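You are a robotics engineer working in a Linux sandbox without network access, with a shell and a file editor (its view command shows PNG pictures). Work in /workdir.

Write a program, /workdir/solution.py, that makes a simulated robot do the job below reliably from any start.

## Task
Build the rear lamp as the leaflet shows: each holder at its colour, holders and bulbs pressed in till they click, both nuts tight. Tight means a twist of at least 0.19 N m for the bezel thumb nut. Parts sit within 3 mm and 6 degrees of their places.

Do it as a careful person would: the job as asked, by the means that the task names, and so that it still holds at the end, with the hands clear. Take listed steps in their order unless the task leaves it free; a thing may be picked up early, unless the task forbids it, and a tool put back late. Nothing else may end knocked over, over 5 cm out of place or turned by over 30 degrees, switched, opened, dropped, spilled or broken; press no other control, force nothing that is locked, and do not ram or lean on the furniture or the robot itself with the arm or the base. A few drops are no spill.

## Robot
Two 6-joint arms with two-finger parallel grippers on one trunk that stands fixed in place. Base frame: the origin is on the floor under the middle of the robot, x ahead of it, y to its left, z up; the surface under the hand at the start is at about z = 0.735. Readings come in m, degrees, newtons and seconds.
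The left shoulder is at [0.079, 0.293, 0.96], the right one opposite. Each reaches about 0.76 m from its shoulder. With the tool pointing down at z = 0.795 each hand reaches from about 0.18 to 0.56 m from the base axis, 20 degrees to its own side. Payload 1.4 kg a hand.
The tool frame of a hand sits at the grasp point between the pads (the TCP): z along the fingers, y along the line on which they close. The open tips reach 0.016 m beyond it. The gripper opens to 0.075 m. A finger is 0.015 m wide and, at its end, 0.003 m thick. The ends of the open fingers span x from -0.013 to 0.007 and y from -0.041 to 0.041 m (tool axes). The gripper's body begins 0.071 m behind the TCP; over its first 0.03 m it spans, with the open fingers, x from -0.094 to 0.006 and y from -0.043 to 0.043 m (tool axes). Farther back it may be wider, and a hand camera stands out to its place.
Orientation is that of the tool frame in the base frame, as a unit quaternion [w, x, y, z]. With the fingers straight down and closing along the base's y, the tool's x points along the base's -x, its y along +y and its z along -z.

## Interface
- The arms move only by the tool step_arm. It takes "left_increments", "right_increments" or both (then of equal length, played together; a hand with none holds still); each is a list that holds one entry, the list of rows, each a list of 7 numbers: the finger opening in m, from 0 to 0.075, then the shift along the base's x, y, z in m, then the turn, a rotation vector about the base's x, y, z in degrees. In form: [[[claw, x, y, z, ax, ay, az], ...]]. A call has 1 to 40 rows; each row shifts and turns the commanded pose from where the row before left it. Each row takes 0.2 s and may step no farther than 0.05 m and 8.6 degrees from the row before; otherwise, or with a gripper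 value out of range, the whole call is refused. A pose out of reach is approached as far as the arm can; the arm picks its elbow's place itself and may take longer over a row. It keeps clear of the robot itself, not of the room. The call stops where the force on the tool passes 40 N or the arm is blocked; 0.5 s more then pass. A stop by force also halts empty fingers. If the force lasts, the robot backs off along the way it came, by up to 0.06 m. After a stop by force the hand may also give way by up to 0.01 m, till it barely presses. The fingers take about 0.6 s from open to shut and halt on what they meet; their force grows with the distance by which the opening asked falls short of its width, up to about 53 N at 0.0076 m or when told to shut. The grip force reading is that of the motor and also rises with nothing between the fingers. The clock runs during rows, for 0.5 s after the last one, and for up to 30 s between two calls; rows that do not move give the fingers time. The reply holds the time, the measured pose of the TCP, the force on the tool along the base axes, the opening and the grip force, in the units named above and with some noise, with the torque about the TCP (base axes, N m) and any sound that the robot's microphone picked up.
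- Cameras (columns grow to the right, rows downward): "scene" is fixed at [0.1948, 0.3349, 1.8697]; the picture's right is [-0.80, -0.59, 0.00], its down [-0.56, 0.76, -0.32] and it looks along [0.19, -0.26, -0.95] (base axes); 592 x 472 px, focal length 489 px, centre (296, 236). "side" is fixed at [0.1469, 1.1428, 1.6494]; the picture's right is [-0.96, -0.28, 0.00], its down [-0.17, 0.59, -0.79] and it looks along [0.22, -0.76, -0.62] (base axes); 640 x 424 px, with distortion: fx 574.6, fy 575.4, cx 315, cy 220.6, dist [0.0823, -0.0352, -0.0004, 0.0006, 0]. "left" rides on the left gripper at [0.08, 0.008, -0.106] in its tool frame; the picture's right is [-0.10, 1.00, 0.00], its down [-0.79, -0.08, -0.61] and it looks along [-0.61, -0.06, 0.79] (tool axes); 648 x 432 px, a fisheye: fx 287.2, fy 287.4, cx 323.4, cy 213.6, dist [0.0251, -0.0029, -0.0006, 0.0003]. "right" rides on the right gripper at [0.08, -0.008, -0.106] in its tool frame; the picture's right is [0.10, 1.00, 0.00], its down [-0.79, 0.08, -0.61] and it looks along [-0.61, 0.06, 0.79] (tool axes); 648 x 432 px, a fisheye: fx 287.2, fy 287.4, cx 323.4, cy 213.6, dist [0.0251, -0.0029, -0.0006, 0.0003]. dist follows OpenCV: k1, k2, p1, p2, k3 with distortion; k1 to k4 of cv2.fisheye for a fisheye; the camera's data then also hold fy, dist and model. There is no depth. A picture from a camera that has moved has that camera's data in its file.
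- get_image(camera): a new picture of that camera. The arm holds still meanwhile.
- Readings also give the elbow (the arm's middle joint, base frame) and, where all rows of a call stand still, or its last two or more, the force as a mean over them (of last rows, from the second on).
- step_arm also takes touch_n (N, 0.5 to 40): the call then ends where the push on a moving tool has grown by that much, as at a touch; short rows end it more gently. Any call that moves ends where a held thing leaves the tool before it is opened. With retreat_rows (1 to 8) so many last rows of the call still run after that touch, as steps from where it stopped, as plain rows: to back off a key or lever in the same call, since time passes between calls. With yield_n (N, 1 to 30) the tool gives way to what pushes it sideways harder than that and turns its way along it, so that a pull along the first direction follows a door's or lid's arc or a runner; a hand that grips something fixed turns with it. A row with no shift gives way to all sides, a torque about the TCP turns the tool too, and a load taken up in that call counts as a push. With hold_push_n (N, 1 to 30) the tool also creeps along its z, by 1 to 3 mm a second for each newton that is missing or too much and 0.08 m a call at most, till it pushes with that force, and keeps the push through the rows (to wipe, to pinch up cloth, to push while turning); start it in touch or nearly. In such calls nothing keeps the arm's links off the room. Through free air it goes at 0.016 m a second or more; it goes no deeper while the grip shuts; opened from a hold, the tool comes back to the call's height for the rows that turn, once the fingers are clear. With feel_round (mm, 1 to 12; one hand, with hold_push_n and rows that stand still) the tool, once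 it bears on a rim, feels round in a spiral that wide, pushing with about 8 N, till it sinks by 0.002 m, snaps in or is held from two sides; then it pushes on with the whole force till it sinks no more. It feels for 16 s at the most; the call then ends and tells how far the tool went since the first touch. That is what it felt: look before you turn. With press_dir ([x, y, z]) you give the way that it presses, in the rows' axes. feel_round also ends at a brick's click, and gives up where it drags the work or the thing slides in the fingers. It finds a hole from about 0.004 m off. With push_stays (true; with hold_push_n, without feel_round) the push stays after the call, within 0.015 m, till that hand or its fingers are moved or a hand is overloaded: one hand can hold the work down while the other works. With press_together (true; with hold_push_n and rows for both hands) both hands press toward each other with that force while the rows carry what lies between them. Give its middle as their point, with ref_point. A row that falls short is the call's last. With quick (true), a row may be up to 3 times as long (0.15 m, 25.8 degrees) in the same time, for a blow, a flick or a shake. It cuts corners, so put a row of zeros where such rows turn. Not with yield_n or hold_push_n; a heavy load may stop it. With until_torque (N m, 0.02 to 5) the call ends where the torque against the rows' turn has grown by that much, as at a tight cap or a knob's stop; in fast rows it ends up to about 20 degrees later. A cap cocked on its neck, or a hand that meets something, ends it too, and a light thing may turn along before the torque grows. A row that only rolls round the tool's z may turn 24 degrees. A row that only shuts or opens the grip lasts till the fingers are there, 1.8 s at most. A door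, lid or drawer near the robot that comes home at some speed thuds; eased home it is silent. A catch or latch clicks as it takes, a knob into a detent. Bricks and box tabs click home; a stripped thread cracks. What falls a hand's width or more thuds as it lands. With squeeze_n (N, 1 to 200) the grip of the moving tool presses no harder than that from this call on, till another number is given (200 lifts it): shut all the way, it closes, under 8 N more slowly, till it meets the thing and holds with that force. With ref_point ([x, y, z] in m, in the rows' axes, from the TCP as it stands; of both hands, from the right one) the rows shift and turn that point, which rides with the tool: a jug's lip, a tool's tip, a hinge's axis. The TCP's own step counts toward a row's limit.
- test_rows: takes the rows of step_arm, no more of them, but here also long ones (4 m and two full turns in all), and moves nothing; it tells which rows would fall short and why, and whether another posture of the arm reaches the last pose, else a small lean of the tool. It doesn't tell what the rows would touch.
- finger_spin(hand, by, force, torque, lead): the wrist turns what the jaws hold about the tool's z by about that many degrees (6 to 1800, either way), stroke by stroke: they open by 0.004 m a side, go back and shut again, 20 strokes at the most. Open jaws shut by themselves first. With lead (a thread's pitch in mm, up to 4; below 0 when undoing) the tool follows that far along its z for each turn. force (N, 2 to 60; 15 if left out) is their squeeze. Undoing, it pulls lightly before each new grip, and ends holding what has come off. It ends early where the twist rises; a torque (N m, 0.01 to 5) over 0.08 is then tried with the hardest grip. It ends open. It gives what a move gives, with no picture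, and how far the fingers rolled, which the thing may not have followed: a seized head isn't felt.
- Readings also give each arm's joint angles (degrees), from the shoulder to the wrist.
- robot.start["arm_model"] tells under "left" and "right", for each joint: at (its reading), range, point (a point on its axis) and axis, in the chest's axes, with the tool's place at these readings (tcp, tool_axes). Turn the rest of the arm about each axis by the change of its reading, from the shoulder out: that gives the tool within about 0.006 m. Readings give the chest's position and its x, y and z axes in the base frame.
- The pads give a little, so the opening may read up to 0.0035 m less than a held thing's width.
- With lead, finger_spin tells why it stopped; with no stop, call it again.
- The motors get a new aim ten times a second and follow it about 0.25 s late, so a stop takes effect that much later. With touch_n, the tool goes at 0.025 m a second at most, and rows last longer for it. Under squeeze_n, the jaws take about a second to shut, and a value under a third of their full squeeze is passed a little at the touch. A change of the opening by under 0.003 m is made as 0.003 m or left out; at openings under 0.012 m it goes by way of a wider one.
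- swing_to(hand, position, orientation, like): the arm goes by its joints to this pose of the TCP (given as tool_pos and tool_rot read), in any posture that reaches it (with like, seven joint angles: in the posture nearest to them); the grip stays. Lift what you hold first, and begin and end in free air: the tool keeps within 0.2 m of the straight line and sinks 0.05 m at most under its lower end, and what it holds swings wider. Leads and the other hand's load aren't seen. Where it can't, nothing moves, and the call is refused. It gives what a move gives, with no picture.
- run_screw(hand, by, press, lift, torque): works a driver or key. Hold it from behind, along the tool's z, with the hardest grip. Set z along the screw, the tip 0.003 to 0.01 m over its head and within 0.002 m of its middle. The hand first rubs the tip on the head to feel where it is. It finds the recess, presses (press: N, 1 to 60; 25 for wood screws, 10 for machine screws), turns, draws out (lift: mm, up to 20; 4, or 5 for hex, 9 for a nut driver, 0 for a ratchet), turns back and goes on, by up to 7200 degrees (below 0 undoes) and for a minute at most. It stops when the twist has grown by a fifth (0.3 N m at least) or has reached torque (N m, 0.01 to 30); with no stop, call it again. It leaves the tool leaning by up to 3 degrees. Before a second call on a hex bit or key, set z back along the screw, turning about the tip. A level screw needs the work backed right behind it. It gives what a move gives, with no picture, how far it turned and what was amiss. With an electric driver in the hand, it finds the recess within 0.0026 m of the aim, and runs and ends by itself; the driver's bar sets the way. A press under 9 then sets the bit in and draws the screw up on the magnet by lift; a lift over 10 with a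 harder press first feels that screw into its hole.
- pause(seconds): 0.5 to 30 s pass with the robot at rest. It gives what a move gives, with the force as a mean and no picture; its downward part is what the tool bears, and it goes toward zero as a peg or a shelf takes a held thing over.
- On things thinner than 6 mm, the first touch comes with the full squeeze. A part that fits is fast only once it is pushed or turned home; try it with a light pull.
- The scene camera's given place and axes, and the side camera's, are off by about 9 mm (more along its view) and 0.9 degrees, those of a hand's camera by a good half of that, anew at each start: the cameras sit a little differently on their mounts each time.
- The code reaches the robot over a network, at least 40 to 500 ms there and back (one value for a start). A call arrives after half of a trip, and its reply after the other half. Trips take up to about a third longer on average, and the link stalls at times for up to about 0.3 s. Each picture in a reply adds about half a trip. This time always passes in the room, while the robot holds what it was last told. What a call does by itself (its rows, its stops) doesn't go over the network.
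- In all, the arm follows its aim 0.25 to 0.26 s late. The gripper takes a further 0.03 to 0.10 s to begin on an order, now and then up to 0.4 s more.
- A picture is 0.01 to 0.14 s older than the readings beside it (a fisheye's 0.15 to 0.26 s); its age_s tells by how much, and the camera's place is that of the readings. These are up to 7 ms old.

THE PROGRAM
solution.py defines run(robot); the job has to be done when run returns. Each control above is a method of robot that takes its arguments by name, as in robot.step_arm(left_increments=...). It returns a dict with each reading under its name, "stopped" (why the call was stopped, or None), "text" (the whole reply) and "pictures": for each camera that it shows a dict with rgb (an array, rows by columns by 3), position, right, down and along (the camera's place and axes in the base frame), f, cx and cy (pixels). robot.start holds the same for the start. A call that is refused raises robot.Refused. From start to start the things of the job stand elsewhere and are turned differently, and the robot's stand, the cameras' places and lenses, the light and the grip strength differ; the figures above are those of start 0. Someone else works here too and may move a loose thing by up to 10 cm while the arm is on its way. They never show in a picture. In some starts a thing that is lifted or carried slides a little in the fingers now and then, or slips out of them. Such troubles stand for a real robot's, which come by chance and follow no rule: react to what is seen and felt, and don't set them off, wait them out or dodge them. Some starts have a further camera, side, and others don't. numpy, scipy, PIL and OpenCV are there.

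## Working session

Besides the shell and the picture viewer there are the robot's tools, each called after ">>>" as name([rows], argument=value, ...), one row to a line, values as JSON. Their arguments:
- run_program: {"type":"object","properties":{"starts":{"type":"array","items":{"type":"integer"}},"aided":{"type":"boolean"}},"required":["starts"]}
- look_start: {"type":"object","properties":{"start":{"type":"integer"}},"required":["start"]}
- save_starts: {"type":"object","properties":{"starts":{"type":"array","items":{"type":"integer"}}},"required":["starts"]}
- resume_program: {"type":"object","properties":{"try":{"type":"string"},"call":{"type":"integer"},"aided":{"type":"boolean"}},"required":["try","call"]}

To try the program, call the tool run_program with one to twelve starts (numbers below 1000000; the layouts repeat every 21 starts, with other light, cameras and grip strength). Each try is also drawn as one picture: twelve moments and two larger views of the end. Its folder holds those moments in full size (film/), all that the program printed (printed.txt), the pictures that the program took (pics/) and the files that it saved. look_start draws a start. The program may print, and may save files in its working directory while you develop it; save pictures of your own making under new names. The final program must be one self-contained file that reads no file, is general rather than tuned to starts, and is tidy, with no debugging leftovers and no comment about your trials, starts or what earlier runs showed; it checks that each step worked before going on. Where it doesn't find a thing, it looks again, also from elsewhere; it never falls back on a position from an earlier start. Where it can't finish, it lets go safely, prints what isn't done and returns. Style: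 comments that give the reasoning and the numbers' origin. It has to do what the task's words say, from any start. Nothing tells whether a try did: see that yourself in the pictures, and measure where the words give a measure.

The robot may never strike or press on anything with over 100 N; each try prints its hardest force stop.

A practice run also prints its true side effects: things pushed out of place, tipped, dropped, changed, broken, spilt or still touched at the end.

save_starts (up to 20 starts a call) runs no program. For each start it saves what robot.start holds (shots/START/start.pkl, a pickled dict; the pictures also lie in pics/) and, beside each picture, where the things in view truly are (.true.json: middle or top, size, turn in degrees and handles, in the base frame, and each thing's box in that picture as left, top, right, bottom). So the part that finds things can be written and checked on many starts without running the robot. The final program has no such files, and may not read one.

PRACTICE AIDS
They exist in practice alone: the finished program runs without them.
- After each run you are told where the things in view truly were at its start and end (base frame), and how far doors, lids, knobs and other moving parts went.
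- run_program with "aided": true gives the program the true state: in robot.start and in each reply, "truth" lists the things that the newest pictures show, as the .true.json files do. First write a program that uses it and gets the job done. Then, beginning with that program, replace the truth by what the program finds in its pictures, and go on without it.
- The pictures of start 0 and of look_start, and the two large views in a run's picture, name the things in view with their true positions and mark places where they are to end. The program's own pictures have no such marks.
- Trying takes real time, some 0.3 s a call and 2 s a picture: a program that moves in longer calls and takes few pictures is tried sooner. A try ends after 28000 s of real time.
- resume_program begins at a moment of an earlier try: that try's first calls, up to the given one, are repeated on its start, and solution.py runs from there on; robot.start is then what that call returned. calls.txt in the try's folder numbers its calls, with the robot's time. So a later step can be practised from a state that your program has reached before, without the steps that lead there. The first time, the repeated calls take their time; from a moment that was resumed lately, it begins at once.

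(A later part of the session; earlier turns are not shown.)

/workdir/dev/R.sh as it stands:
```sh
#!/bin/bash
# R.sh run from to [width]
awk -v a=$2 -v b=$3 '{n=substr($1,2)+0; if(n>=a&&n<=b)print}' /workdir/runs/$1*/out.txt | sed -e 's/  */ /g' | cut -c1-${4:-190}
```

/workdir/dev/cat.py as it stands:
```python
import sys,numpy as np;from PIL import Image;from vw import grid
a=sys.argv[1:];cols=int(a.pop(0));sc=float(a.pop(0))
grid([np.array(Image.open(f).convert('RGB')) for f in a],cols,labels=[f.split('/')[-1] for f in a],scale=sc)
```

```bash
cd /workdir && dev/R.sh 034_start217 940 1030 200; echo ======; dev/R.sh 034_start216 1000 1200 200| grep -v "lowered" | head -110
```

```text
[946] found amber lens [527.42 514.66 762.48] tilt 0.16 merit 0.84 [-0.19 0.68 0.07]
[946] grip amber lens left cost 0.01 tilt 0.16 width 50.40 opening 61.40
[948] lowered 42 [-3.01 -0.59 -3.97 -0.38 0.71 -0.06] lag [ 1.26 1.53 1.43 0.48 -0.65 0.2 ]
[949] sight q [ 19.29 62.05 47.06 68.65 3.31 -98.03] 0.73 114 drift [-0.06 -1.48 0.01 0.02 0.11 -0.06] moved in tool [ 1.63 0.15 -0.06 -0.3 -0.35 -0.18]
[950] lowered 22 [ 1.45 -1.28 0.41 0.25 -0.15 -0.21] lag [-0.3 2.87 0.96 0.23 -0.47 0.41]
[951] sight q [ 19.3 62.08 50.63 63.71 3.34 -98.08] 0.71 114 drift [ 0.22 -0.62 0.22 0.05 0.09 -0.04] moved in tool [-0.49 -0.16 -0.08 0.07 -0.63 -0.02]
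[956] hover 0 [ 0.24 -0.31 -1.56]
[958] lowered 0 [ 0.5 -0.72 4.17 0.03 -0.25 0.16] lag [-0.29 1.94 -1.89 0.64 -0.27 0.21]
[959] lowered 0 [ 0.64 1.43 1.6 0.25 -0.16 0.15] lag [-1.03 0.48 -3.61 0.39 -0.08 0.05]
[961] shut 49.60 of 50.40 21.10 [ 1.53 2.15 1.52 0.42 -0.3 -0.02]
[963] SLID? 0.40 0.77 [-1.69 0.11 -0.43 -0.3 0.04 0. ]
[963] SLID
[963] in hand 0.77 [-0.19 0.11 -0.43 -0.3 0.04 0. ] TRUE d [ 6.7 2.6 -0.2] tilt 1 mine 0.7
[963] purpose home
[965] lowered 0 [-0.87 -1.41 3.69 -0.11 -0.41 -0.12] lag [-0.98 0.14 -1.97 -0.18 0.33 0.11]
[966] in hand 0.81 [ 0.15 0.18 -0.73 -0.49 -0.08 -0. ] TRUE d [ 7.9 5.2 -0.5] tilt 1 mine 0.4
[966] sight q [-33.7 9.88 127.97 39.46 2.07 91.12] 0.76 135 drift [ 0.26 0.43 0.14 -0.02 0.13 0.03] moved in tool [ 1.79 -0.26 -0.3 0.2 0.1 0.03]
[967] lowered 0 [ 0.26 -1.19 0.32 0.02 -0.08 0.09] lag [-1.3 1.44 -2.34 -0.16 0.43 0.02]
[968] in hand 0.83 [-0.04 0.25 -0.66 -0.6 -0.27 -0. ] TRUE d [7.7 4.5 0.2] tilt 1 mine 0.3
[968] sight q [-33.59 11.69 129.29 36.34 1.8 91.12] 0.80 128 drift [-0.05 0.03 -0.12 -0.01 0.04 -0.01] moved in tool [-0.29 -0.65 -0.23 -0.02 0.06 -0.15]
[971] hover 0.50 [-0.09 0.29 0.32]
[972] push 44.00 0 -> [-0.43 0.12 1.12 -0.06 0.06 -0.13] [-0.01 -0.09 0.38] 
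[973] push 40.00 2.50 -> [-0.97 1.5 0.42 0.03 0.11 0.02] [-0.4 0.47 3.35] 
[974] push 40.42 0 -> [ 0.16 -0.33 0.42 -0.33 0.09 -0.15] [ 0.68 -0.82 -0.33] 
[977] sight q [-32.82 8.29 127.02 42.69 1.26 90.14] 0.76 192 drift [-0.21 -0.25 -0.14 -0.02 0.14 -0.04] moved in tool [-1.06 -0.41 0.01 0.07 -0.07 -0.3 ]
[977] SEAT ('lens', 'amber') -102 1 [ 0.15 -0.05 -12.64 -1.04 0.51 -0.03] 0.25
[990] plate 6 0.73 [272.98 15.42 735. ] -90.63 [0.42 0.55 0.4 0.08 0.06 0.06]
[990] SEAT ('lens', 'amber') -102 6 [ -0.07 -0.23 -11.7 -0.81 -0.46 -0.23] 0.15
[990] TROUBLE a lens does not sit right
[990] at inspect_lamp:2290 < check_seat:2399 < assemble:2371 < put_in:2328 < work:2591
[991] MOVED amber lens [0.273, 0.127, 0.795] tilt 19 yaw -43.00
[1005] plate 6 0.81 [272.33 15.36 735. ] -90.68 [0.65 0.47 0.41 0.06 0.12 0.13]
======
[1000] push 40.00 2.50 -> [ 2.19 -1.62 5.09 -0.29 -0.07 0.35] [0.89 0.75 5.13] 
[1001] push 52.00 0 -> [-0.18 -0.62 -2.57 -0.22 0.22 0.23] [ 0.22 -0.09 -0.78] 
[1005] hover 0 [ 0.5 -0.38 1. ]
[1006] push 44.00 0 -> [ 1.23 -1.1 1.68 -0.11 -0.24 -0.14] [0.33 0.21 1.62] 
[1007] push 40.00 2.50 -> [ 0.68 -1.04 4.81 -0.12 0.15 0.34] [1.4 0.87 5.61] 
[1008] push 52.00 0 -> [-0.81 -1.07 -3.2 -0.21 0.04 0.02] [ 1.09 -0.37 -0.78] 
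[1013] hover 0 [ 0.46 0.05 -0.42]
[1014] push 44.00 0 -> [-0.33 -0.12 1.65 -0.1 0.11 0.08] [0.39 0.06 1.04] 
[1015] push 40.00 2.50 -> [-1.83 -0.85 4.87 -0.18 0.36 0.18] [0.04 1. 4.87] 
[1016] push 52.00 0 -> [-3.69 0.4 -4.03 0.03 0.9 0.11] [ 0.58 -0.19 -0.84] 
[1020] hover 0 [ 0.64 -0.16 0.74]
[1021] push 44.00 0 -> [-0.13 0.21 1.66 -0.08 -0.18 0. ] [-0.06 0.53 2.12] 
[1022] push 40.00 2.50 -> [-0.48 -0.07 4.99 -0.02 0.2 0.3 ] [-0.04 0.66 5.11] 
[1023] push 52.00 0 -> [-2.42 0.44 -4.34 0.4 0.63 -0.1 ] [ 0.28 0.23 -0.86] 
[1028] hover 0 [-0.58 0.02 -0.23]
[1029] push 44.00 0 -> [-1.27 0.65 1.55 -0.05 0.26 0.02] [-1.2 0.43 1.2 ] 
[1030] push 40.00 2.50 -> [-2.22 -0.26 4.56 -0.38 0.88 0.44] [-0.64 1.14 4.99] 
[1031] push 52.00 0 -> [-2.65 0.55 -3.64 0.04 1.07 0.33] [-0.61 0.26 -1.06] 
[1036] hover 0 [-0.74 0.98 -0.73]
[1037] push 44.00 0 -> [ 1.86 -0.93 1.77 -0.28 -0.4 0.23] [0.17 0.26 1.25] 
[1038] push 40.00 2.50 -> [ 1.3 -0.52 4.97 -0.38 -0.04 0.19] [0.18 0.33 4.86] 
[1039] push 52.00 0 -> [-1.55 0.96 -4.32 -0.11 0.7 0.21] [ 0.46 -0.1 -1.01] 
[1044] hover 0 [-1.51 0.26 -1.17]
[1045] push 44.00 0 -> [-1.08 0.53 1.67 0.16 0.38 0.03] [-1.4 0.59 1.4 ] 
[1046] push 40.00 2.50 -> [-1.14 0.19 4.94 0.22 0.29 0.05] [-1.22 1.06 4.88] 
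[1047] push 52.00 0 -> [-2.03 0.55 -4.08 0.24 0.67 -0.08] [ 0.09 0.01 -0.83] 
[1050] hover 0.50 [ 0.15 -0.06 1.3 ]
[1051] push 44.00 0 -> [-0.05 -0.44 1.85 0.19 0.09 -0.04] [-0.05 0. 0.14] 
[1052] push 40.00 2.50 -> [-0.84 -0.79 4.89 0.1 0.33 0.06] [0.73 0.82 5.6 ] 
[1053] push 52.00 0 -> [-3.04 0. -3.75 0.32 0.7 -0.22] [ 0.39 -0.54 -1.54] 
[1058] hover 0 [-0.66 0.96 -0.89]
[1059] push 44.00 0 -> [ 1.57 -0.59 1.73 -0.18 -0.29 -0.11] [-0.1 0.13 1.25] 
[1060] push 40.00 2.50 -> [ 0.96 -0.86 4.98 -0.3 -0.01 0.05] [0.59 0.62 5.57] 
[1061] push 52.00 0 -> [-0.61 -0.16 -2.77 -0.22 0.28 -0.06] [ 0.54 -0.21 -1.41] 
[1065] hover 0 [ 0.52 -0.21 0.76]
[1066] push 44.00 0 -> [-1.52 0.54 1.54 0.11 0.18 -0.05] [-0.79 0.34 1.31] 
[1067] push 40.00 2.50 -> [-1.94 0.73 4.63 -0.19 0.48 0.03] [-0.27 0.58 4.28] 
[1068] push 52.00 0 -> [-3.18 1.12 -4.29 0.05 0.98 -0.08] [-0.07 0.12 -1.24] 
[1072] hover 0 [-0.08 -0.19 1.04]
[1073] push 44.00 0 -> [-0.2 0.23 1.54 0.02 -0.1 0.07] [-0.15 0.12 2.1 ] 
[1074] push 40.00 2.50 -> [-1.01 0.02 4.85 -0.11 0.41 0.15] [-0.11 1.38 5.27] 
[1075] push 52.00 0 -> [-1.91 0.72 -4.76 -0.01 0.83 -0.02] [ 1.28 -0.51 -0.65] 
[1078] hover 0.50 [-0.32 0.54 1.15]
[1079] push 44.00 0 -> [ 0.71 0.1 1.68 -0.06 0.02 0.1 ] [-0.59 0.07 0.04] 
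[1080] push 40.00 2.50 -> [ 0.28 -0.22 5. -0.11 0.11 0.08] [0.15 0.68 4.53] 
[1081] push 52.00 0 -> [-1.65 0.92 -3.43 0.23 0.55 -0.14] [-0.36 -0.1 -0.75] 
[1081] TROUBLE the red lens does not go in
[1081] at insert:2443 < assemble:2361 < put_in:2328 < work:2591
[1082] MOVED red lens [0.313, 0.04, 0.803] tilt 1 yaw 128.00
[1104] plate 6 0.84 [300.69 -3.39 735. ] -90.11 [0.92 0.68 0.51 0.23 0.07 0.15]
[1104] SEAT ('lens', 'amber') -102 6 [ 0.05 0.45 -6.9 0.75 -1.18 0.78] 0.19
[1104] TROUBLE a lens does not sit right
[1104] at inspect_lamp:2290 < work:2583
[1105] MOVED amber lens [0.303, 0.111, 0.795] tilt 25 yaw -87.00
[1105] MOVED red lens [0.376, 0.303, 0.754] tilt 0 yaw 173.00
[1119] plate 6 0.86 [300.7 -3.58 735. ] -90.17 [0.7 1.02 0.48 0.12 0.12 0.12]
[1147] checkpoint 12 ('lens', 'amber') t=1803.8 real=2569 cpu=161 rss=349
```

```bash
cd /workdir/runs/034_start217 && ls | head -20; sed -n 970,979p calls.txt | cut -c1-300; grep -E "^\[9(7[0-7])\]" joints.txt | sed -e 's/  */ /g'; ls dbg | grep -E "^09[67]"; ls pics | wc -l; python3 /workdir/dev/cat.py 3 0.8 dbg/0968_hand.jpg dbg/0968_sight.jpg dbg/0977_sight.jpg dbg/0977_seat.jpg dbg/0990_seat.jpg dbg/0951_sight.jpg
```

```text
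calls.txt
ck
dbg
film
film.png
joints.txt
out.txt
pics
printed.txt
solution.py
stock
970 1940.1 s step_arm
971 1941.4 s step_arm
972 1943.1 s step_arm
973 1945.0 s step_arm
974 1946.7 s step_arm
975 1948.4 s step_arm
976 1950.9 s step_arm
977 1951.2 s get_image
978 1957.7 s step_arm
979 1958.0 s get_image
[970] l raw [ 32.9 12.2 0. 129.9 35.2 91.5 90.5] inv [-32.9 12.2 129.9 35.2 1.5 90.4] aim [-32.6 12.3 130.4 34.9 0.9 90.2] lag [-2.1 1.4 -1.7 -0.3 0.6 0.1] F [ 1. -1. -0.]
[971] l raw [ 33.1 12.2 0. 129.9 35.1 91.5 90.6] inv [-33.2 12.2 130. 35.1 1.5 90.7] aim [-32.9 12.3 130.4 35. 0.9 90.5] lag [-2.1 1.1 -1.5 -0.3 0.6 0.2] F [-2. 1. -0.]
[972] l raw [ 33.2 12.7 0. 130.4 34.2 91.5 90.7] inv [-33.2 12.7 130.3 34.2 1.4 90.6] aim [-32.9 13.1 130.8 33.8 0.9 90.7] lag [-1.8 1. -2.7 -0.2 0.6 0.3] F [-0. -0. 0.]
[973] l raw [ 33. 13.3 0. 130.9 33.2 91.5 90.7] inv [-33. 13.3 131. 33.1 1.5 90.6] aim [-32.9 14.1 131.5 32.9 1.4 90.6] lag [-3.9 3.2 -5.7 0.6 1. 0.1] F [-0. 0. 3.]
[974] l raw [ 32.8 13.3 0. 130.9 33.2 91.1 90.3] inv [-32.8 13.2 131. 33.1 1.1 90.3] aim [-32.7 13.4 131.4 33. 0.9 90.5] lag [-2.3 1.3 -1.9 0. 0.6 0.3] F [ 1. -1. -0.]
[975] l raw [ 32.9 13.2 0. 131.3 32.8 91.2 90.3] inv [-32.9 13.2 131.3 32.8 1.2 90.4] aim [-32.7 13.4 131.4 33. 0.9 90.5] lag [-1. 0.7 -0.7 -0.1 0.5 0.3] F [ 1. -0. -0.]
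[976] l raw [ 32.8 8.2 0. 127.1 42.6 91.2 90.2] inv [-32.9 8.3 127.1 42.7 1.3 90.4] aim [-32.7 7.9 127. 42.9 0.9 90.4] lag [ 0.4 -0.3 2.1 -0.4 0. 0.3] F [ 0. -1. -1.]
0963_hand.jpg
0966_hand.jpg
0966_sight.jpg
0968_hand.jpg
0968_sight.jpg
0977_seat.jpg
0977_sight.jpg
1214
```

View /workdir/tmp/m.png

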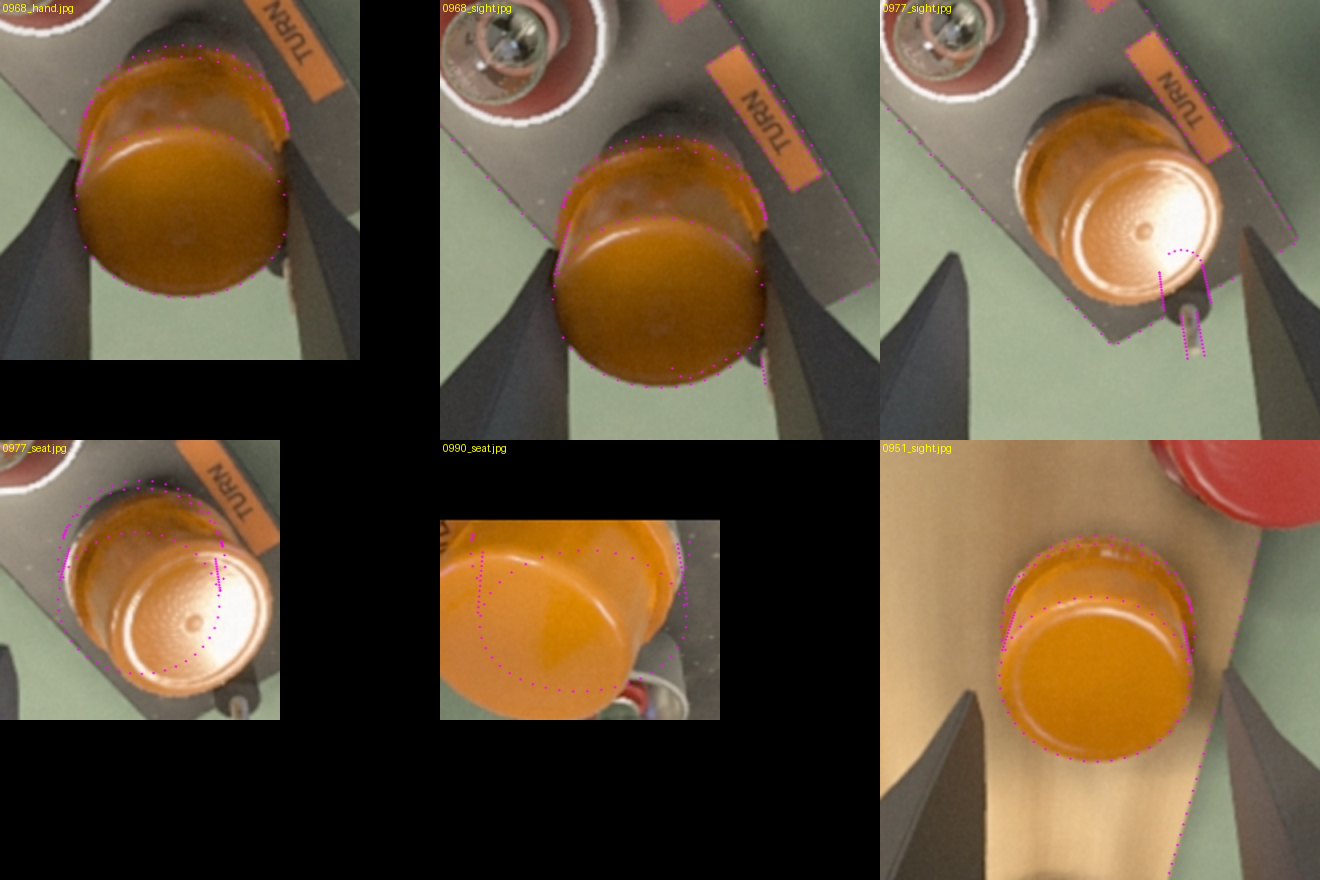

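```bash
cd /workdir && cat src/p7_plan.py
```

```text
# ----------------------------------------------------------------------------------------------
# Planning: what the hand would touch, ways through the room, places to look from, and grips
# ----------------------------------------------------------------------------------------------

TIP = FINGER[1, 2]


def hand_balls(opening):
    """Centres (tool frame) and radii of balls that cover the hand, as measured by touching the table
    at many leans. The margin that they include grows from nothing at the fingertips to a few mm."""
    balls = []
    for z in (15.5, 13, 9, 4, -1, -6, -12, -19, -27, -36, -46, -58):
        back = np.interp(-z, [-15.5, -13.7, 41.2, 66], [-5.5, -6.7, -54.6, -77])
        thick = np.interp(-z, [-15.5, 11.8, 53.2, 66], [2.7, 7.5, 24.8, 30])
        radius, step = np.interp(-z, [-6, 6, 50], [0, 1, 4]), np.interp(-z, [-6, 50], [4.5, 12])
        balls += [(x, side * (opening / 2 / MM + y), z, radius) for side in (-1, 1)
                  for x in np.linspace(back, 6.7, int((6.7 - back) / step) + 2) for y in np.linspace(0, thick, int(thick / 12) + 2)]
    balls += [(x, y, -78 - x / 14, 21) for x, y in grid(np.linspace(-84, -6, 5), np.linspace(-38, 38, 5))]
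    balls += [(x, y, -108, 32) for x, y in grid([-68, -20], [-26, 26])]
    balls += [(84, y, -116, 20) for y in (-16, 0, 16)] + [(50, 0, -125, 20), (22, 0, -125, 20)]       # camera and its stalk
    balls += [(-44, 0, -160, 55)]                                                                   # wrist
    balls = np.array(balls) * MM
    return balls[:, :3], balls[:, 3]


class Room:
    """Everything that the arms have to keep clear of."""
    DECK_EDGE, DECK_TOP = 0.17, 0.87          # the robot's own deck juts over the table's front edge
    TRUNK_EDGE, TRUNK_TOP = 0.14, 1.02        # nearer to its trunk, test_rows refuses poses

    def __init__(self, bodies=(), ends=(-0.55, 0.55), shunned=()):
        self.bodies, self.ends = list(bodies), np.array(ends)
        self.shunned = list(shunned)          # tool poses at which the present step has gone wrong

    def others(self, *without):
        return [body for body in self.bodies if body not in without]

    def distance(self, points, without=(), reach=15 * MM):
        x, y, z = np.moveaxis(points, -1, 0)
        walls = np.minimum(y - self.ends[0], self.ends[1] + 0.03 - y)
        robot = np.minimum(np.maximum(x - self.DECK_EDGE, z - self.DECK_TOP), np.maximum(x - self.TRUNK_EDGE, z - self.TRUNK_TOP))
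        return np.minimum(np.minimum(walls, robot), room_distance(points, self.others(*without), reach))

    def clearance(self, arm, poses, opening, load=(), without=()):
        """How near hand, forearm and load (points in the tool frame) come to anything at each pose."""
        centres, radii = hand_balls(opening)
        joints = arm.chain(arm.joints_for(poses))[1]
        points = np.concatenate([poses.out(np.r_[centres, np.reshape(load, (-1, 3))]), joints[:, 2:4], joints[:, 2:4].mean(1, keepdims=True)], 1)
        radii = np.r_[radii, np.zeros(len(load)), [0.055] * 3]
        return np.minimum((self.distance(points, without, radii + 20 * MM) - radii).min(-1), 20 * MM)

    def strain(self, arm, poses, opening, without=()):
        """What speaks against each pose (about 1 for a small flaw): little clearance, a joint
        near its limit, a leaning tool. Infinite where it is out of reach or something is in the way."""
        slack, tilt, side = arm.slack(poses) / DEG, np.arccos(np.clip(-poses.axis[:, 2], -1, 1)) / DEG, np.abs(poses.R[:, 2, 1])
        cost = np.where((slack > 0) & (tilt < 66) & (side < 0.67), np.maximum(2 - slack / 7, 0) ** 2 + (tilt / 45) ** 2 + 3 * side, np.inf)
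        for pose in self.shunned:
            cost += 4 * (np.linalg.norm(poses.p - pose.p, axis=1) < 0.06) * np.exp(-np.sum((poses.R - pose.R) ** 2, (1, 2)) / 0.2)
        some = np.isfinite(cost)
        if some.any():
            cost[some] += tightness(self.clearance(arm, poses[some], opening, without=without))
        return cost


def tightness(gap):
    return np.where(gap > -1 * MM, np.maximum(2 - gap / (2 * MM), 0) ** 2, np.inf)


def lowest(poses, opening, load=()):
    """Height over the table of the lowest point of hand and load."""
    centres, radii = hand_balls(opening)
    return (poses.out(np.r_[centres, np.reshape(load, (-1, 3))])[..., 2] - np.r_[radii, np.zeros(len(load))]).min(-1) - TABLE


def stack(poses):
    return Pose([pose.p for pose in poses], [pose.R for pose in poses])


OVER_PARTS = 65 * MM            # clears every loose part, also one that has been moved unseen
HIGH_POSTURES = np.array([[20, 95, 65], [35, 72, 73], [20, 82, 78]]) * DEG      # the tool upright, 0.18 to 0.24 m over the table


def route(room, arm, start, goal, opening, load=()):
    """Poses that lead clear from start to goal: up, across, and down, as low as will do. Going up,
    the hand may draw in to stay within reach; it may cross by way of a high, upright pose."""
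    ends = stack([start, goal])
    low, need = lowest(ends, opening, load), min(15 * MM, room.clearance(arm, ends, opening, load).min() - 2 * MM)
    yaw, *_, roll = arm.joints_for(ends).mean(0)
    vias = [[]] + [[arm.true_pose(np.r_[yaw, pitches, 0, roll])] for pitches in HIGH_POSTURES]

    @cache
    def clear(a, b, floor):
        q = arm.joints_for(stack([a, b]))
        leg = arm.true_pose(np.linspace(*q, int(np.ptp(q, axis=0).max() / (2.5 * DEG)) + 4))
        return lowest(leg, opening, load).min() > floor and room.clearance(arm, leg, opening, load).min() > need

    @cache
    def raised(k, rise):
        for pull in (0, 0.015, 0.03, 0.06, 0.12):
            pose = ends[k].shifted(EZ * max(OVER_PARTS + rise - low[k], 0) + unit((arm.base - ends.p[k]) * [1, 1, 0]) * pull)
            if arm.slack(pose) > min(0, arm.slack(ends[k]) - 1e-3) and clear(ends[k], pose, -np.inf):
                return pose
        return None

    rises = (0, 0.03, 0.06, 0.1, 0.15)
    for first, last, via in sorted(grid(rises, rises, range(len(vias))), key=lambda way: way @ [1, 1, 0.1]):
        stops = [raised(0, first), *vias[int(via)], raised(1, last)]
        if all(stops) and all(clear(a, b, OVER_PARTS - 10 * MM) for a, b in zip(stops, stops[1:])):
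            return [pose for pose in stops if np.linalg.norm(pose.p - ends.p, axis=1).min() > 0.5 * MM] + [goal]
    raise NoWay("there is no clear way for the arm")


def viewpoints(room, arm, point, count, seen_from=()):
    """Tool poses from which the camera sees the point from near by, and from other sides than
    those it has been seen from."""
    heading, tilt, sight, distance = grid(arm.bearing(point) + span(100 * DEG, 25 * DEG), np.arange(-20, 56, 15) * DEG,
                                          np.array([10, 24, 42]) * DEG, [0.18, 0.21, 0.26]).T
    R = lean(heading, tilt)
    toward = -(R @ turn(1, -sight))[..., 2]                # sight: angle from the fingers' direction, away from the camera
    poses = Pose(point + toward * distance[:, None] - R @ RECKONED_MOUNT[arm.hand].p, R)
    cost = distance / 0.05 + (sight > 0.6) + np.abs(heading - arm.bearing(point)) * 0.4 + np.maximum(0.75 - toward[:, 2], 0) * 10
    usable = (arm.slack(poses) > 12 * DEG) & (lowest(poses, WIDE) > OVER_PARTS + 5 * MM)
    if usable.any():
        usable[usable] = room.clearance(arm, poses[usable], WIDE) > 18 * MM
    sameness = lambda direction: 5 * np.exp(-(angle_between(toward, direction) / (30 * DEG)) ** 2)
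    cost, chosen = np.where(usable, cost, np.inf) + sum(sameness(eye - point) for eye in seen_from), []
    while len(chosen) < count and np.isfinite(cost.min()):
        chosen.append(cost.argmin())
        cost += sameness(toward[chosen[-1]])
        cost[chosen[-1]] = np.inf
    return [poses[k] for k in sorted(chosen, key=lambda k: heading[k])]


def way_out(pose):
    """The direction, as near upward as can be, in which open fingers slide off what is between them."""
    return unit(EZ - pose.R[..., 1] * pose.R[..., 2, 1, None])


def grips(point, bite, headings, leans):
    """Tool poses (body frame) that close on a point, with the fingertips `bite` beyond it."""
    R = lean(*grid(headings, leans).T)
    return Pose(point - R[..., 2] * (TIP - bite), R)


def taking(room, arm, body, holds, width):
    """The cost of taking the body with each of the holds, and the opening to come with."""
    poses, options = body.pose @ holds, []
    for play, price in ((11 * MM, 0), (7 * MM, 0.7), (4 * MM, 2.5)):
        options.append(room.strain(arm, poses, min(width + play, WIDE)) + price)
    cost, some = np.min(options, 0), np.isfinite(np.min(options, 0))
    if some.any():
        askew = body.shape.distance(holds[some].out(hand_balls(width + 2 * MM)[0])).min(-1) < 0      # on a wider part of it
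        cost[some] += np.where(askew, np.inf, tightness(room.clearance(arm, poses[some], width, without=[body]) + 2 * MM))
    return cost, np.minimum(width + np.array([11, 7, 4])[np.argmin(options, 0)] * MM, WIDE)


def way_is_clear(room, arm, pose, opening, without=()):
    """Whether the hand can come down to this pose, no nearer to anything than it is at the end."""
    poses = stack([pose.shifted(way_out(pose) * rise * MM) for rise in (0, 4, 8, 13, 19, 26, 34, 43, 55)])
    gap = room.clearance(arm, poses, opening, without=without)
    return gap.min() > min(gap[0], 3 * MM) - 1 * MM and arm.slack(poses).min() > -1e-9


def placing(room, arm, places, hold, width, without=(), extra=0):
    """The best of the places (poses of the body) for a hand with this hold, and its cost."""
    poses = places @ hold
    cost = room.strain(arm, poses, min(width + LET_GO, WIDE), without) + extra
    for k in np.argsort(cost)[:6]:
        if np.isfinite(cost[k]) and way_is_clear(room, arm, poses[k], min(width + LET_GO, WIDE), without):
            return cost[k], places[k]
    return np.inf, None


LET_GO = 8 * MM                 # by this much the fingers open to leave a part
SPINS = np.arange(-180, 180, 15) * DEG


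def spun(pose):
    """A round part's pose, turned every way about its axis."""
    return pose @ Pose(np.zeros((len(SPINS), 3)), turn(2, SPINS))


def free_spot(room, arms, without=()):
    """A bare place on the table that these arms reach easily, away from where the lamp is built."""
    spots = grid(np.arange(0.25, 0.5, 0.015), span(0.48, 0.015), [TABLE + 0.005])
    spots = spots[~within(spots, (0, 0.39), (-0.23, 0.23))]
    free = np.min([body.distance(spots) for body in room.others(*without)] + [spots[:, 1] - room.ends[0] - 0.08], 0)
    far = np.max([np.abs(arm.distance(spots) - 0.31) for arm in arms], 0)
    return spots[np.argmin(np.maximum(0.09 - free, 0) ** 2 * 4 + far ** 2 + (free < 0.04))] - EZ * 0.005


class Grip:
    """How a hand takes a body: the tool's pose in the body's frame, the body's width there, and the
    opening to come with. `final` tells whether a part can go into the lamp in this grip."""

    def __init__(self, hand, hold, width, opening, final=False):
        self.hand, self.hold, self.width, self.opening, self.final = hand, hold, width, opening, final


# The most that the tool may lean while a part goes home: presses need the force in line with the
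# wrist, and a nut is turned about the tool's z. A bulb can also be stood loosely in its holder.
MOST_LEAN = {"holder": 11 * DEG, "bulb": 11 * DEG, "cup": 46 * DEG, "lens": 46 * DEG, "nut": 0.1 * DEG}


def can_finish(arm, kind, seat):
    """Whether the arm reaches a seat with the tool upright; for a nut, all through the wrist's strokes."""
    slack = arm.slack(spun(seat) @ grips(EZ * kind.grips[0], kind.bite, [0], [0])[0])
    return np.mean(slack > 5 * DEG) > (0.55 if kind.name == "nut" else 0)


NUT_OPENING = 36 * MM


def stroke_round(arm, kind, stud):
    """Upright tool poses round a nut, clockwise in steps of 7.5 degrees, as far as the arm can roll."""
    angles = arm.bearing(stud) - span(90 * DEG, 7.5 * DEG)
    poses = Pose(np.tile(stud, (len(angles), 1)), turn(2, angles)) @ grips(EZ * kind.grips[0], kind.bite, [0], [0])[0]
    return [poses[k] for k in np.nonzero(arm.slack(poses) > 8 * DEG)[0]]


def relay_spot(room, arms, arm, part, seat):
    """Where this arm can set a part down for the arm that will finish with it."""
    able = [other for other in arms if seat and can_finish(other, part.kind, seat)] or [arm]
    return free_spot(room, [arm, arm if arm in able else able[0]], [part])


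LEANS = np.arange(-180, 180, 5) * DEG


def grip_styles(kind):
    """The ways to hold a part: their price, the holds, the width, and whether it can go home so.
    The last is by its two ends, for a part that has rolled against something."""
    for price, height, bite in [(0, kind.grips[0], kind.bite), (1, kind.grips[0], 3 * MM)] + [(1.5, z, 4.5 * MM) for z in kind.grips[1:]]:
        yield price, grips(EZ * height, bite, np.arange(0, 360, 10) * DEG, LEANS), kind.width_at(height), height == kind.grips[0]
    yield 1.5, Pose(kind.middle, turn(1, -np.pi / 2)) @ grips(np.zeros(3), 4.5 * MM, [np.pi / 2, -np.pi / 2], LEANS), kind.length, False


def plan_grip(room, arms, part, seat, lay_price):
    """The cost of the best next grip on a part, and that grip: one that serves at its seat (if any) too,
    else one that brings it to a bare place on the table, standing if it can, to be taken anew."""
    least, best = np.inf, None
    part.pose = Pose(part.pose.p, turn(2, np.arctan2(*part.pose.axis[1::-1])) @ turn(1, np.arccos(np.clip(part.pose.axis[2], -1, 1))))
    for arm in sorted(arms, key=lambda arm: arm.distance(part.pose.p)):
        spot = relay_spot(room, arms, arm, part, seat)
        for price, holds, width, final in grip_styles(part.kind):
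            if price >= least:
                continue
            cost, opening = taking(room, arm, part, holds, width)
            cost = (cost + price).reshape(-1, len(LEANS))
            for j in np.argsort(cost.min(0)):
                usable = [i * len(LEANS) + j for i in np.argsort(cost[:, j])[:4] if cost[i, j] < least]
                k = next((k for k in usable if way_is_clear(room, arm, part.pose @ holds[k], opening[k])), None)
                if k is not None:
                    grip = Grip(arm.hand, holds[k], width, opening[k], final and bool(seat))
                    total = cost.flat[k] + plan_place(room, arm, part, grip, seat, spot, lay_price, least - cost.flat[k])[0]
                    if total < least:
                        least, best = total, grip
    if best: log("grip", part, best.hand, "cost", least, "tilt", np.arccos(-(part.pose @ best.hold).axis[2]) / DEG, "width", best.width / MM, "opening", best.opening / MM)   #D
    return least, best


def upright_grip(room, arms, part):
    """The best grip straight down on a part that stands in the lamp."""
    kind, options = part.kind, []
    holds = grips(EZ * kind.grips[0], kind.bite, SPINS, [0])
    for arm in [arm for arm in arms if can_finish(arm, kind, part.pose)]:
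        cost, opening = taking(room, arm, part, holds, kind.width)
        options += [(cost[k], Grip(arm.hand, holds[k], kind.width, opening[k], True)) for k in np.argsort(cost)[:6]
                    if np.isfinite(cost[k]) and way_is_clear(room, arm, part.pose @ holds[k], opening[k])]
    if not options:
        raise Trouble(f"the fingers cannot get at the {part}")
    return min(options, key=lambda option: option[0])[1]


def in_the_way(room, arms, part, seat, lay_price, cost):
    """A loose neighbour that is better taken away first, if the best grip beside it costs this much."""
    near = [body for body in room.others(part) if isinstance(body, Part) and not body.place and np.linalg.norm(body.middle - part.middle) < 0.22]
    least, grip = plan_grip(Room(room.others(*near), room.ends, room.shunned), arms, part, seat, lay_price) if near and cost > 7 else (np.inf, None)
    if least + 7 < cost:
        centres, radii = hand_balls(grip.opening)
        gap = lambda body: (body.distance((part.pose @ grip.hold).out(centres)) - radii).min()
        for body in sorted([body for body in near if gap(body) < 8 * MM], key=gap):
            if least + plan_grip(room, arms, body, None, 3)[0] + 4 < cost:
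                return body
    return None


def plan_place(room, arm, part, grip, seat, spot, lay_price, limit=np.inf, leeway=0):
    """Where this grip best brings the part: the cost, the purpose, and the part's pose there."""
    x, y, z = grip.hold.R[:, 1]
    square = Pose(R=turn(2, np.arctan2(x, y + z * z)))      # the closing line along the part's y, unless it is along its axis
    hold, best = square @ grip.hold, (np.inf, None, None)
    for purpose, price, places, extra in destinations(room, arm, part, grip.final, seat, spot, np.arctan2(hold.axis[0], -hold.axis[2]), lay_price, leeway):
        if price < min(limit, best[0]):
            cost, place = placing(room, arm, places, hold, grip.width, [part], extra)
            if price + cost < best[0]:
                best = price + cost, purpose, place @ square
    return best


def destinations(room, arm, part, final, seat, spot, leaning, lay_price, leeway):
    """Where a hold with this lean can bring a part: purpose, its price, the poses, their own prices."""
    kind = part.kind
    if final and abs(leaning) < MOST_LEAN[kind.name] + leeway and (kind.name != "nut" or can_finish(arm, kind, seat)):
        roll = wrap(spun(seat).yaw - arm.bearing(seat.p))
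        yield "home", abs(leaning), spun(seat), roll ** 2 * (kind.name == "nut")
    elif final and kind.name == "bulb" and abs(leaning) < 66 * DEG:
        yield "loose", 1.5 + (leaning < 0), spun(seat), 0       # leaning backward, the globe hides the holder
    # The hand can lean by some 40 degrees either way before it meets the table, which is hardly enough
    # to stand up a lying part. Let go a little askew, the part rights itself: it would topple at 25.
    for askew in np.array([0, 6, 12]) * DEG if kind.name != "bulb" and abs(leaning) < 66 * DEG else ():
        R = turn(2, SPINS) @ turn(1, np.sign(leaning) * askew)
        yield "stand", 2.5 + 20 * leeway + (askew / (9 * DEG)) ** 2, set_on(kind, spot, R), 0
    if abs(leaning) > 25 * DEG:
        places = set_on(kind, spot, turn(2, SPINS) @ turn(1, np.sign(leaning) * kind.lies))
        toward = np.arctan2(places.axis[:, 1], places.axis[:, 0]) + np.pi
        after = places.out(EZ[None] * kind.grips[0])[:, 0], lean(toward, 40 * DEG)       # the hold that will stand it up
        after = Pose(after[0] - after[1][..., 2] * (TIP - kind.bite), after[1])
        yield "lay", lay_price + 20 * leeway, places, np.minimum(room.strain(arm, after, kind.width + LET_GO, [part]), 6) - 0.8


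def set_on(kind, spot, R):
    """The poses with these axes at which a part touches the table with its middle over the spot."""
    return Pose(spot - R @ kind.middle - EZ * ((kind.skin - kind.middle) @ R[0, 2]).min(), R)


# Holds on the bezel, a plate of 5 mm: across its width, with the fingertips just over what it lies
# on, and through its two middle holes, which lets the hand lean as far as the reach needs.
ACROSS_BEZEL = grips(EZ * 2.5 * MM, 2 * MM, [0, np.pi], np.array([-7, -3, 3]) * DEG)
BY_WEB = grips(EZ * 2.5 * MM, 10 * MM, [np.pi / 2, -np.pi / 2], np.arange(0, 54, 3) * DEG)


def plan_carry(room, arms, body, holds, width, places, extra=0):
    """The best hand, hold and place for carrying a flat body: cost, grip and place."""
    best = np.inf, None, None
    for arm in arms:
        poses, opening = body.pose @ holds, min(width + 11 * MM, WIDE)
        cost = room.strain(arm, poses.shifted(EZ * 3 * MM), opening, [body])
        for k in np.argsort(cost)[:4]:
            if cost[k] < best[0]:
                lifted = places.shifted(EZ * max(0, -lowest(places[:1] @ holds[k], width)[0]))
                total = cost[k] + room.strain(arm, (lifted @ holds[k]).shifted(EZ * 3 * MM), opening, [body]) + extra
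                if total.min() < best[0]:
                    best = total.min(), Grip(arm.hand, holds[k], width, opening), lifted[total.argmin()]
    return best


def bezel_spots(room, arms, bezel):
    """Bare places on the table where the bezel can be taken across its width, and their prices."""
    x, y, yaw = grid(np.arange(0.28, 0.54, 0.02), span(0.44, 0.04), bezel.pose.yaw + span(60 * DEG, 10 * DEG)).T
    places = Pose(np.c_[x, y, np.full(len(x), TABLE)], turn(2, yaw))
    rim = places.out(grid(span(0.176, 0.022), span(0.033, 0.033), [0.005]))
    free = np.min([body.distance(rim).min(1) for body in room.others(bezel)] + [room.distance(rim + EZ * 0.04).min(1)], 0)
    free, keep = np.minimum(free, 25 * MM), np.nonzero(free > 10 * MM)[0]
    after = np.min([room.strain(arm, (places[keep] @ ACROSS_BEZEL[k]).shifted(EZ * 4 * MM), WIDE, [bezel]) for arm in arms for k in (0, 3)], 0)
    return places[keep[after < 6]], (after + (25 * MM - free[keep]) / (10 * MM))[after < 6]
```

```bash
cd /workdir && dev/R.sh 034_start216 968 1000 200; grep -E "^\[10(69|7[0-4])\]" runs/034_start215/joints.txt | sed -e 's/  */ /g'; sed -n 1068,1076p runs/034_start215/calls.txt
```

```text
[973] found red lens [710.39 417.1 753.69] tilt 0.29 merit 0.99 [ 0.06 -0.05 -0.05]
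[973] grip red lens left cost 2.85 tilt 45.29 width 50.40 opening 61.40
[975] lowered 42 [-0.02 -2.24 2.54 -0.06 -0. -0.36] lag [-1.83 3.42 0.33 -0.12 0.87 0.64]
[976] sight q [11.27 69.95 42.02 20.99 -5.68 -6.75] 0.80 118 drift [ 0.09 -0.45 -0.06 -0.03 -0.01 -0. ] moved in tool [ 0.31 0.39 0.08 -0.07 0.02 0.16]
[977] lowered 22 [-0.11 1.41 -0.13 -0.1 0.06 0.08] lag [-1.74 1.98 0.44 -0.03 0.82 0.56]
[978] sight q [11.6 72.04 43.09 17.9 -5.57 -6.81] 0.79 117 drift [ 0.11 -1.22 -0.43 -0.05 0.02 -0.01] moved in tool [-0.23 1.81 -0.43 -0.08 -0.45 0.04]
[983] hover 0 [-0.01 -0.46 0.26]
[985] lowered 0 [ 1.56 0.83 4.46 0.16 -0.77 -0.05] lag [-2.05 0.53 -0.05 -0.32 0.74 0.68]
[986] lowered 0 [ 0.03 0.69 -1.65 0.01 -0.11 0.27] lag [-2.08 -0.19 1.55 -0.33 0.85 0.41]
[988] shut 50.20 of 50.40 22.90 [ 0.73 0.31 -1.27 -0.13 -0.21 0.33]
[990] in hand 0.70 [-0.75 -0.04 0.69 0.15 -0.61 -0.15] TRUE d [ 7.6 3. -1.1] tilt 1 mine 0.3
[990] purpose home
[992] lowered 0 [-3.81 0.72 -0.26 0.19 0.83 -0.29] lag [-0.87 -1.43 6. -0.06 0.04 0.34]
[993] in hand 0.65 [-0.57 -0.08 0.64 0.07 -0.19 -0.07] TRUE d [8.8 3.9 0.5] tilt 1 mine 0.6
[993] sight q [-33.89 25.57 113.63 36.35 -44.13 -85.08] 0.50 99 drift [-0.86 -0.76 0.21 -0.43 -0.08 0.04] moved in tool [ 3.19 0.53 -2.14 0.49 0.37 -0.02]
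[994] lowered 0 [-2.11 -1.12 1.38 0.09 0.47 0.17] lag [ 1.23 -0.26 4.61 -0.12 -0.43 0.17]
[995] in hand 0.53 [-0.56 0.06 0.49 0.1 -0.1 -0.1 ] TRUE d [7.9 2.2 0.4] tilt 1 mine 0.8
[995] sight q [-33.42 27.32 113.07 35.63 -44.04 -85.7 ] 0.34 80 drift [-1.21 -0.39 -0.11 -0.06 0.05 -0.03] moved in tool [ 0.16 2.78 -1.4 -0.26 -0.32 0.04]
[998] hover 0.50 [ 0.31 -0.28 0.21]
[999] push 44.00 0 -> [ 2.72 -1.94 2.33 -0.19 -0.41 0.05] [-0.2 -0.1 0.25] 
[1000] push 40.00 2.50 -> [ 2.19 -1.62 5.09 -0.29 -0.07 0.35] [0.89 0.75 5.13] 
[1070] l raw [ 41.2 35. 0. 102.8 34.5 45.2 -76.8] inv [-41.2 34.9 102.9 34.5 -44.8 -76.8] aim [-41.5 34.8 102.3 35.3 -44.5 -77.3] lag [ 0.1 -1.4 2.5 0.1 -0.4 -0.6] F [-1. 0. 0.]
[1071] l raw [ 41.4 33.9 0. 101.9 36.7 45.2 -76.9] inv [-41.4 34. 101.8 36.9 -44.8 -76.9] aim [-41.4 33.1 101.1 38.2 -44.5 -77.4] lag [ 1. -0.3 7.4 -0.1 -0.6 -0.3] F [-1. 2. -1.]
[1072] l raw [-13.4 11.9 0. 150.9 -15.7 121.2 33.9] inv [ 13.4 11.9 150.9 -15.6 31.3 34. ] aim [ 14.3 10.6 151. -14.5 30.2 33.4] lag [-1.9 1.5 3.2 -0.7 0.1 -0.1] F [-0. 0. 0.]
[1073] l raw [-14.2 15.9 0. 152.1 -20.8 120.7 33.9] inv [ 14.2 15.9 152. -20.8 30.7 33.9] aim [ 15.2 14.8 152.1 -19.9 29.1 32.8] lag [-1.5 1.4 2.2 -0.9 0.2 -0.6] F [-1. -1. -0.]
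[1074] l raw [-14.5 18.7 0. 152.3 -24. 119.9 33.5] inv [ 14.6 18.7 152.3 -23.9 29.7 33.4] aim [ 15.4 17.8 152.3 -23.2 28.6 32.3] lag [-1. 1.2 2.2 -0.5 0.3 -0.7] F [-0. -1. 0.]
1068 2007.7 s get_image
1069 2008.2 s get_image
1070 2009.8 s step_arm
1071 2011.5 s step_arm
1072 2019.0 s step_arm
1073 2020.6 s step_arm
1074 2022.3 s step_arm
1075 2023.7 s step_arm
1076 2025.3 s step_arm
```

```bash
cd /workdir && dev/R.sh 034_start219 1035 1066 200; cd runs; python3 /workdir/dev/cat.py 3 0.8 034_start215/dbg/1066_sight.jpg 034_start215/dbg/1068_sight.jpg 034_start216/dbg/0993_sight.jpg 034_start216/dbg/0995_sight.jpg $(ls 034_start219/dbg/10[56]*sight.jpg | tail -2)
```

```text
[1036] sight q [-44.52 37.2 86.94 55.01 -36.74 -89.24] 0.73 119 drift [ 0.09 0.11 -0.12 -0.11 -0.06 -0. ] moved in tool [-0.17 -1.09 0.2 0.01 -0.03 -0.06]
[1036] SEAT ('lens', 'red') 34 1 [ 0.25 -0.34 -0.37 -1.13 -0.2 -0.07] 0.85
[1037] MOVED red lens [0.312, -0.035, 0.794] tilt 0 yaw 79.00
[1037] checkpoint 15 ('lens', 'clear') t=1818.0 real=2591 cpu=150 rss=354
[1045] found clear lens [613.81 302.72 762.43] tilt 0.21 merit 0.93 [-0.1 0.03 0.03]
[1045] grip clear lens left cost 0.75 tilt 20.21 width 50.40 opening 61.40
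[1047] lowered 42 [-0.53 -0.01 0.05 -0.12 0.38 0.08] lag [ 0.15 1.87 -0.81 -0.04 0.21 -0.33]
[1048] sight q [ 0.54 65.96 39.26 52.85 -2.29 -3.76] 0.87 117 drift [-0.63 -0.59 0.58 0. 0.05 -0.03] moved in tool [-0.59 2.43 -0.05 -0.37 -0.26 -0.08]
[1049] lowered 22 [-3.48 -0.32 -5.54 -0.34 0.75 -0.29] lag [ 3.63 2.22 4.85 0.3 -0.53 -0.02]
[1050] sight q [ 0.69 66.01 44.96 47.31 -2.29 -4.12] 0.88 117 drift [-0.64 -1.79 -0.46 0.06 0.06 -0.01] moved in tool [-0.71 1.38 -1.12 0.21 -0.13 -0.06]
[1052] hover 1 [-0.28 -0.24 -1.86]
[1054] lowered 0 [ 0.19 0.47 -1.28 0.11 -0.19 0.01] lag [ 0.92 2.97 -0.91 -0.13 0.39 -0.08]
[1056] shut 49.70 of 50.40 21.30 [-0.71 0.87 -2.54 -0.13 0.04 0.09]
[1058] in hand 0.38 [-0.54 0.09 0.38 -0.56 -1.11 0.2 ] TRUE d [ 9.2 -0.1 2.7] tilt 1 mine 0.9
[1058] purpose home
[1060] lowered 0 [-0.38 -2.82 4.35 -0.48 -0.22 0.1 ] lag [ 3.96 0.64 0.69 0.03 0.02 -0.09]
[1061] SLID? 0.36 0.80 [-1.18 0.06 -1.7 -0.01 0.51 0. ]
[1061] SLID
[1061] in hand 0.80 [ 0.32 0.06 -0.95 -0.01 0.51 0. ] TRUE d [10.5 0.2 1.3] tilt 1 mine 0.4
[1061] sight q [-56.84 45.77 71.99 50.85 -18.42 -60.21] 0.69 74 drift [-0.74 -0.07 -0.32 -0.12 -0.12 0.03] moved in tool [ 0.48 1.19 -1.04 0.06 0.06 -0.13]
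[1062] lowered 0 [ 1.71 -0.71 1.4 -0.18 -0.29 0.19] lag [ 2.19 1.37 -0.76 0.21 0.31 -0.3 ]
[1063] in hand 0.78 [ 0.39 0.03 -1.21 0.02 0.8 -0.01] TRUE d [9.8 0.3 1.2] tilt 1 mine 0.3
[1063] sight q [-56.17 46.9 73.09 49.04 -18.82 -60.72] 0.79 55 drift [-0.51 -0.12 -0.25 -0.16 -0.13 0.03] moved in tool [ 0.91 0.99 0.01 -0.15 0.04 -0.04]
[1065] hover 1 [-0.57 0.17 -2.7 ]
[1066] push 44.00 0 -> [ 0.15 -0.65 1.32 -0.42 0.12 0.11] [ 1.75 -2.17 0.24] 
```

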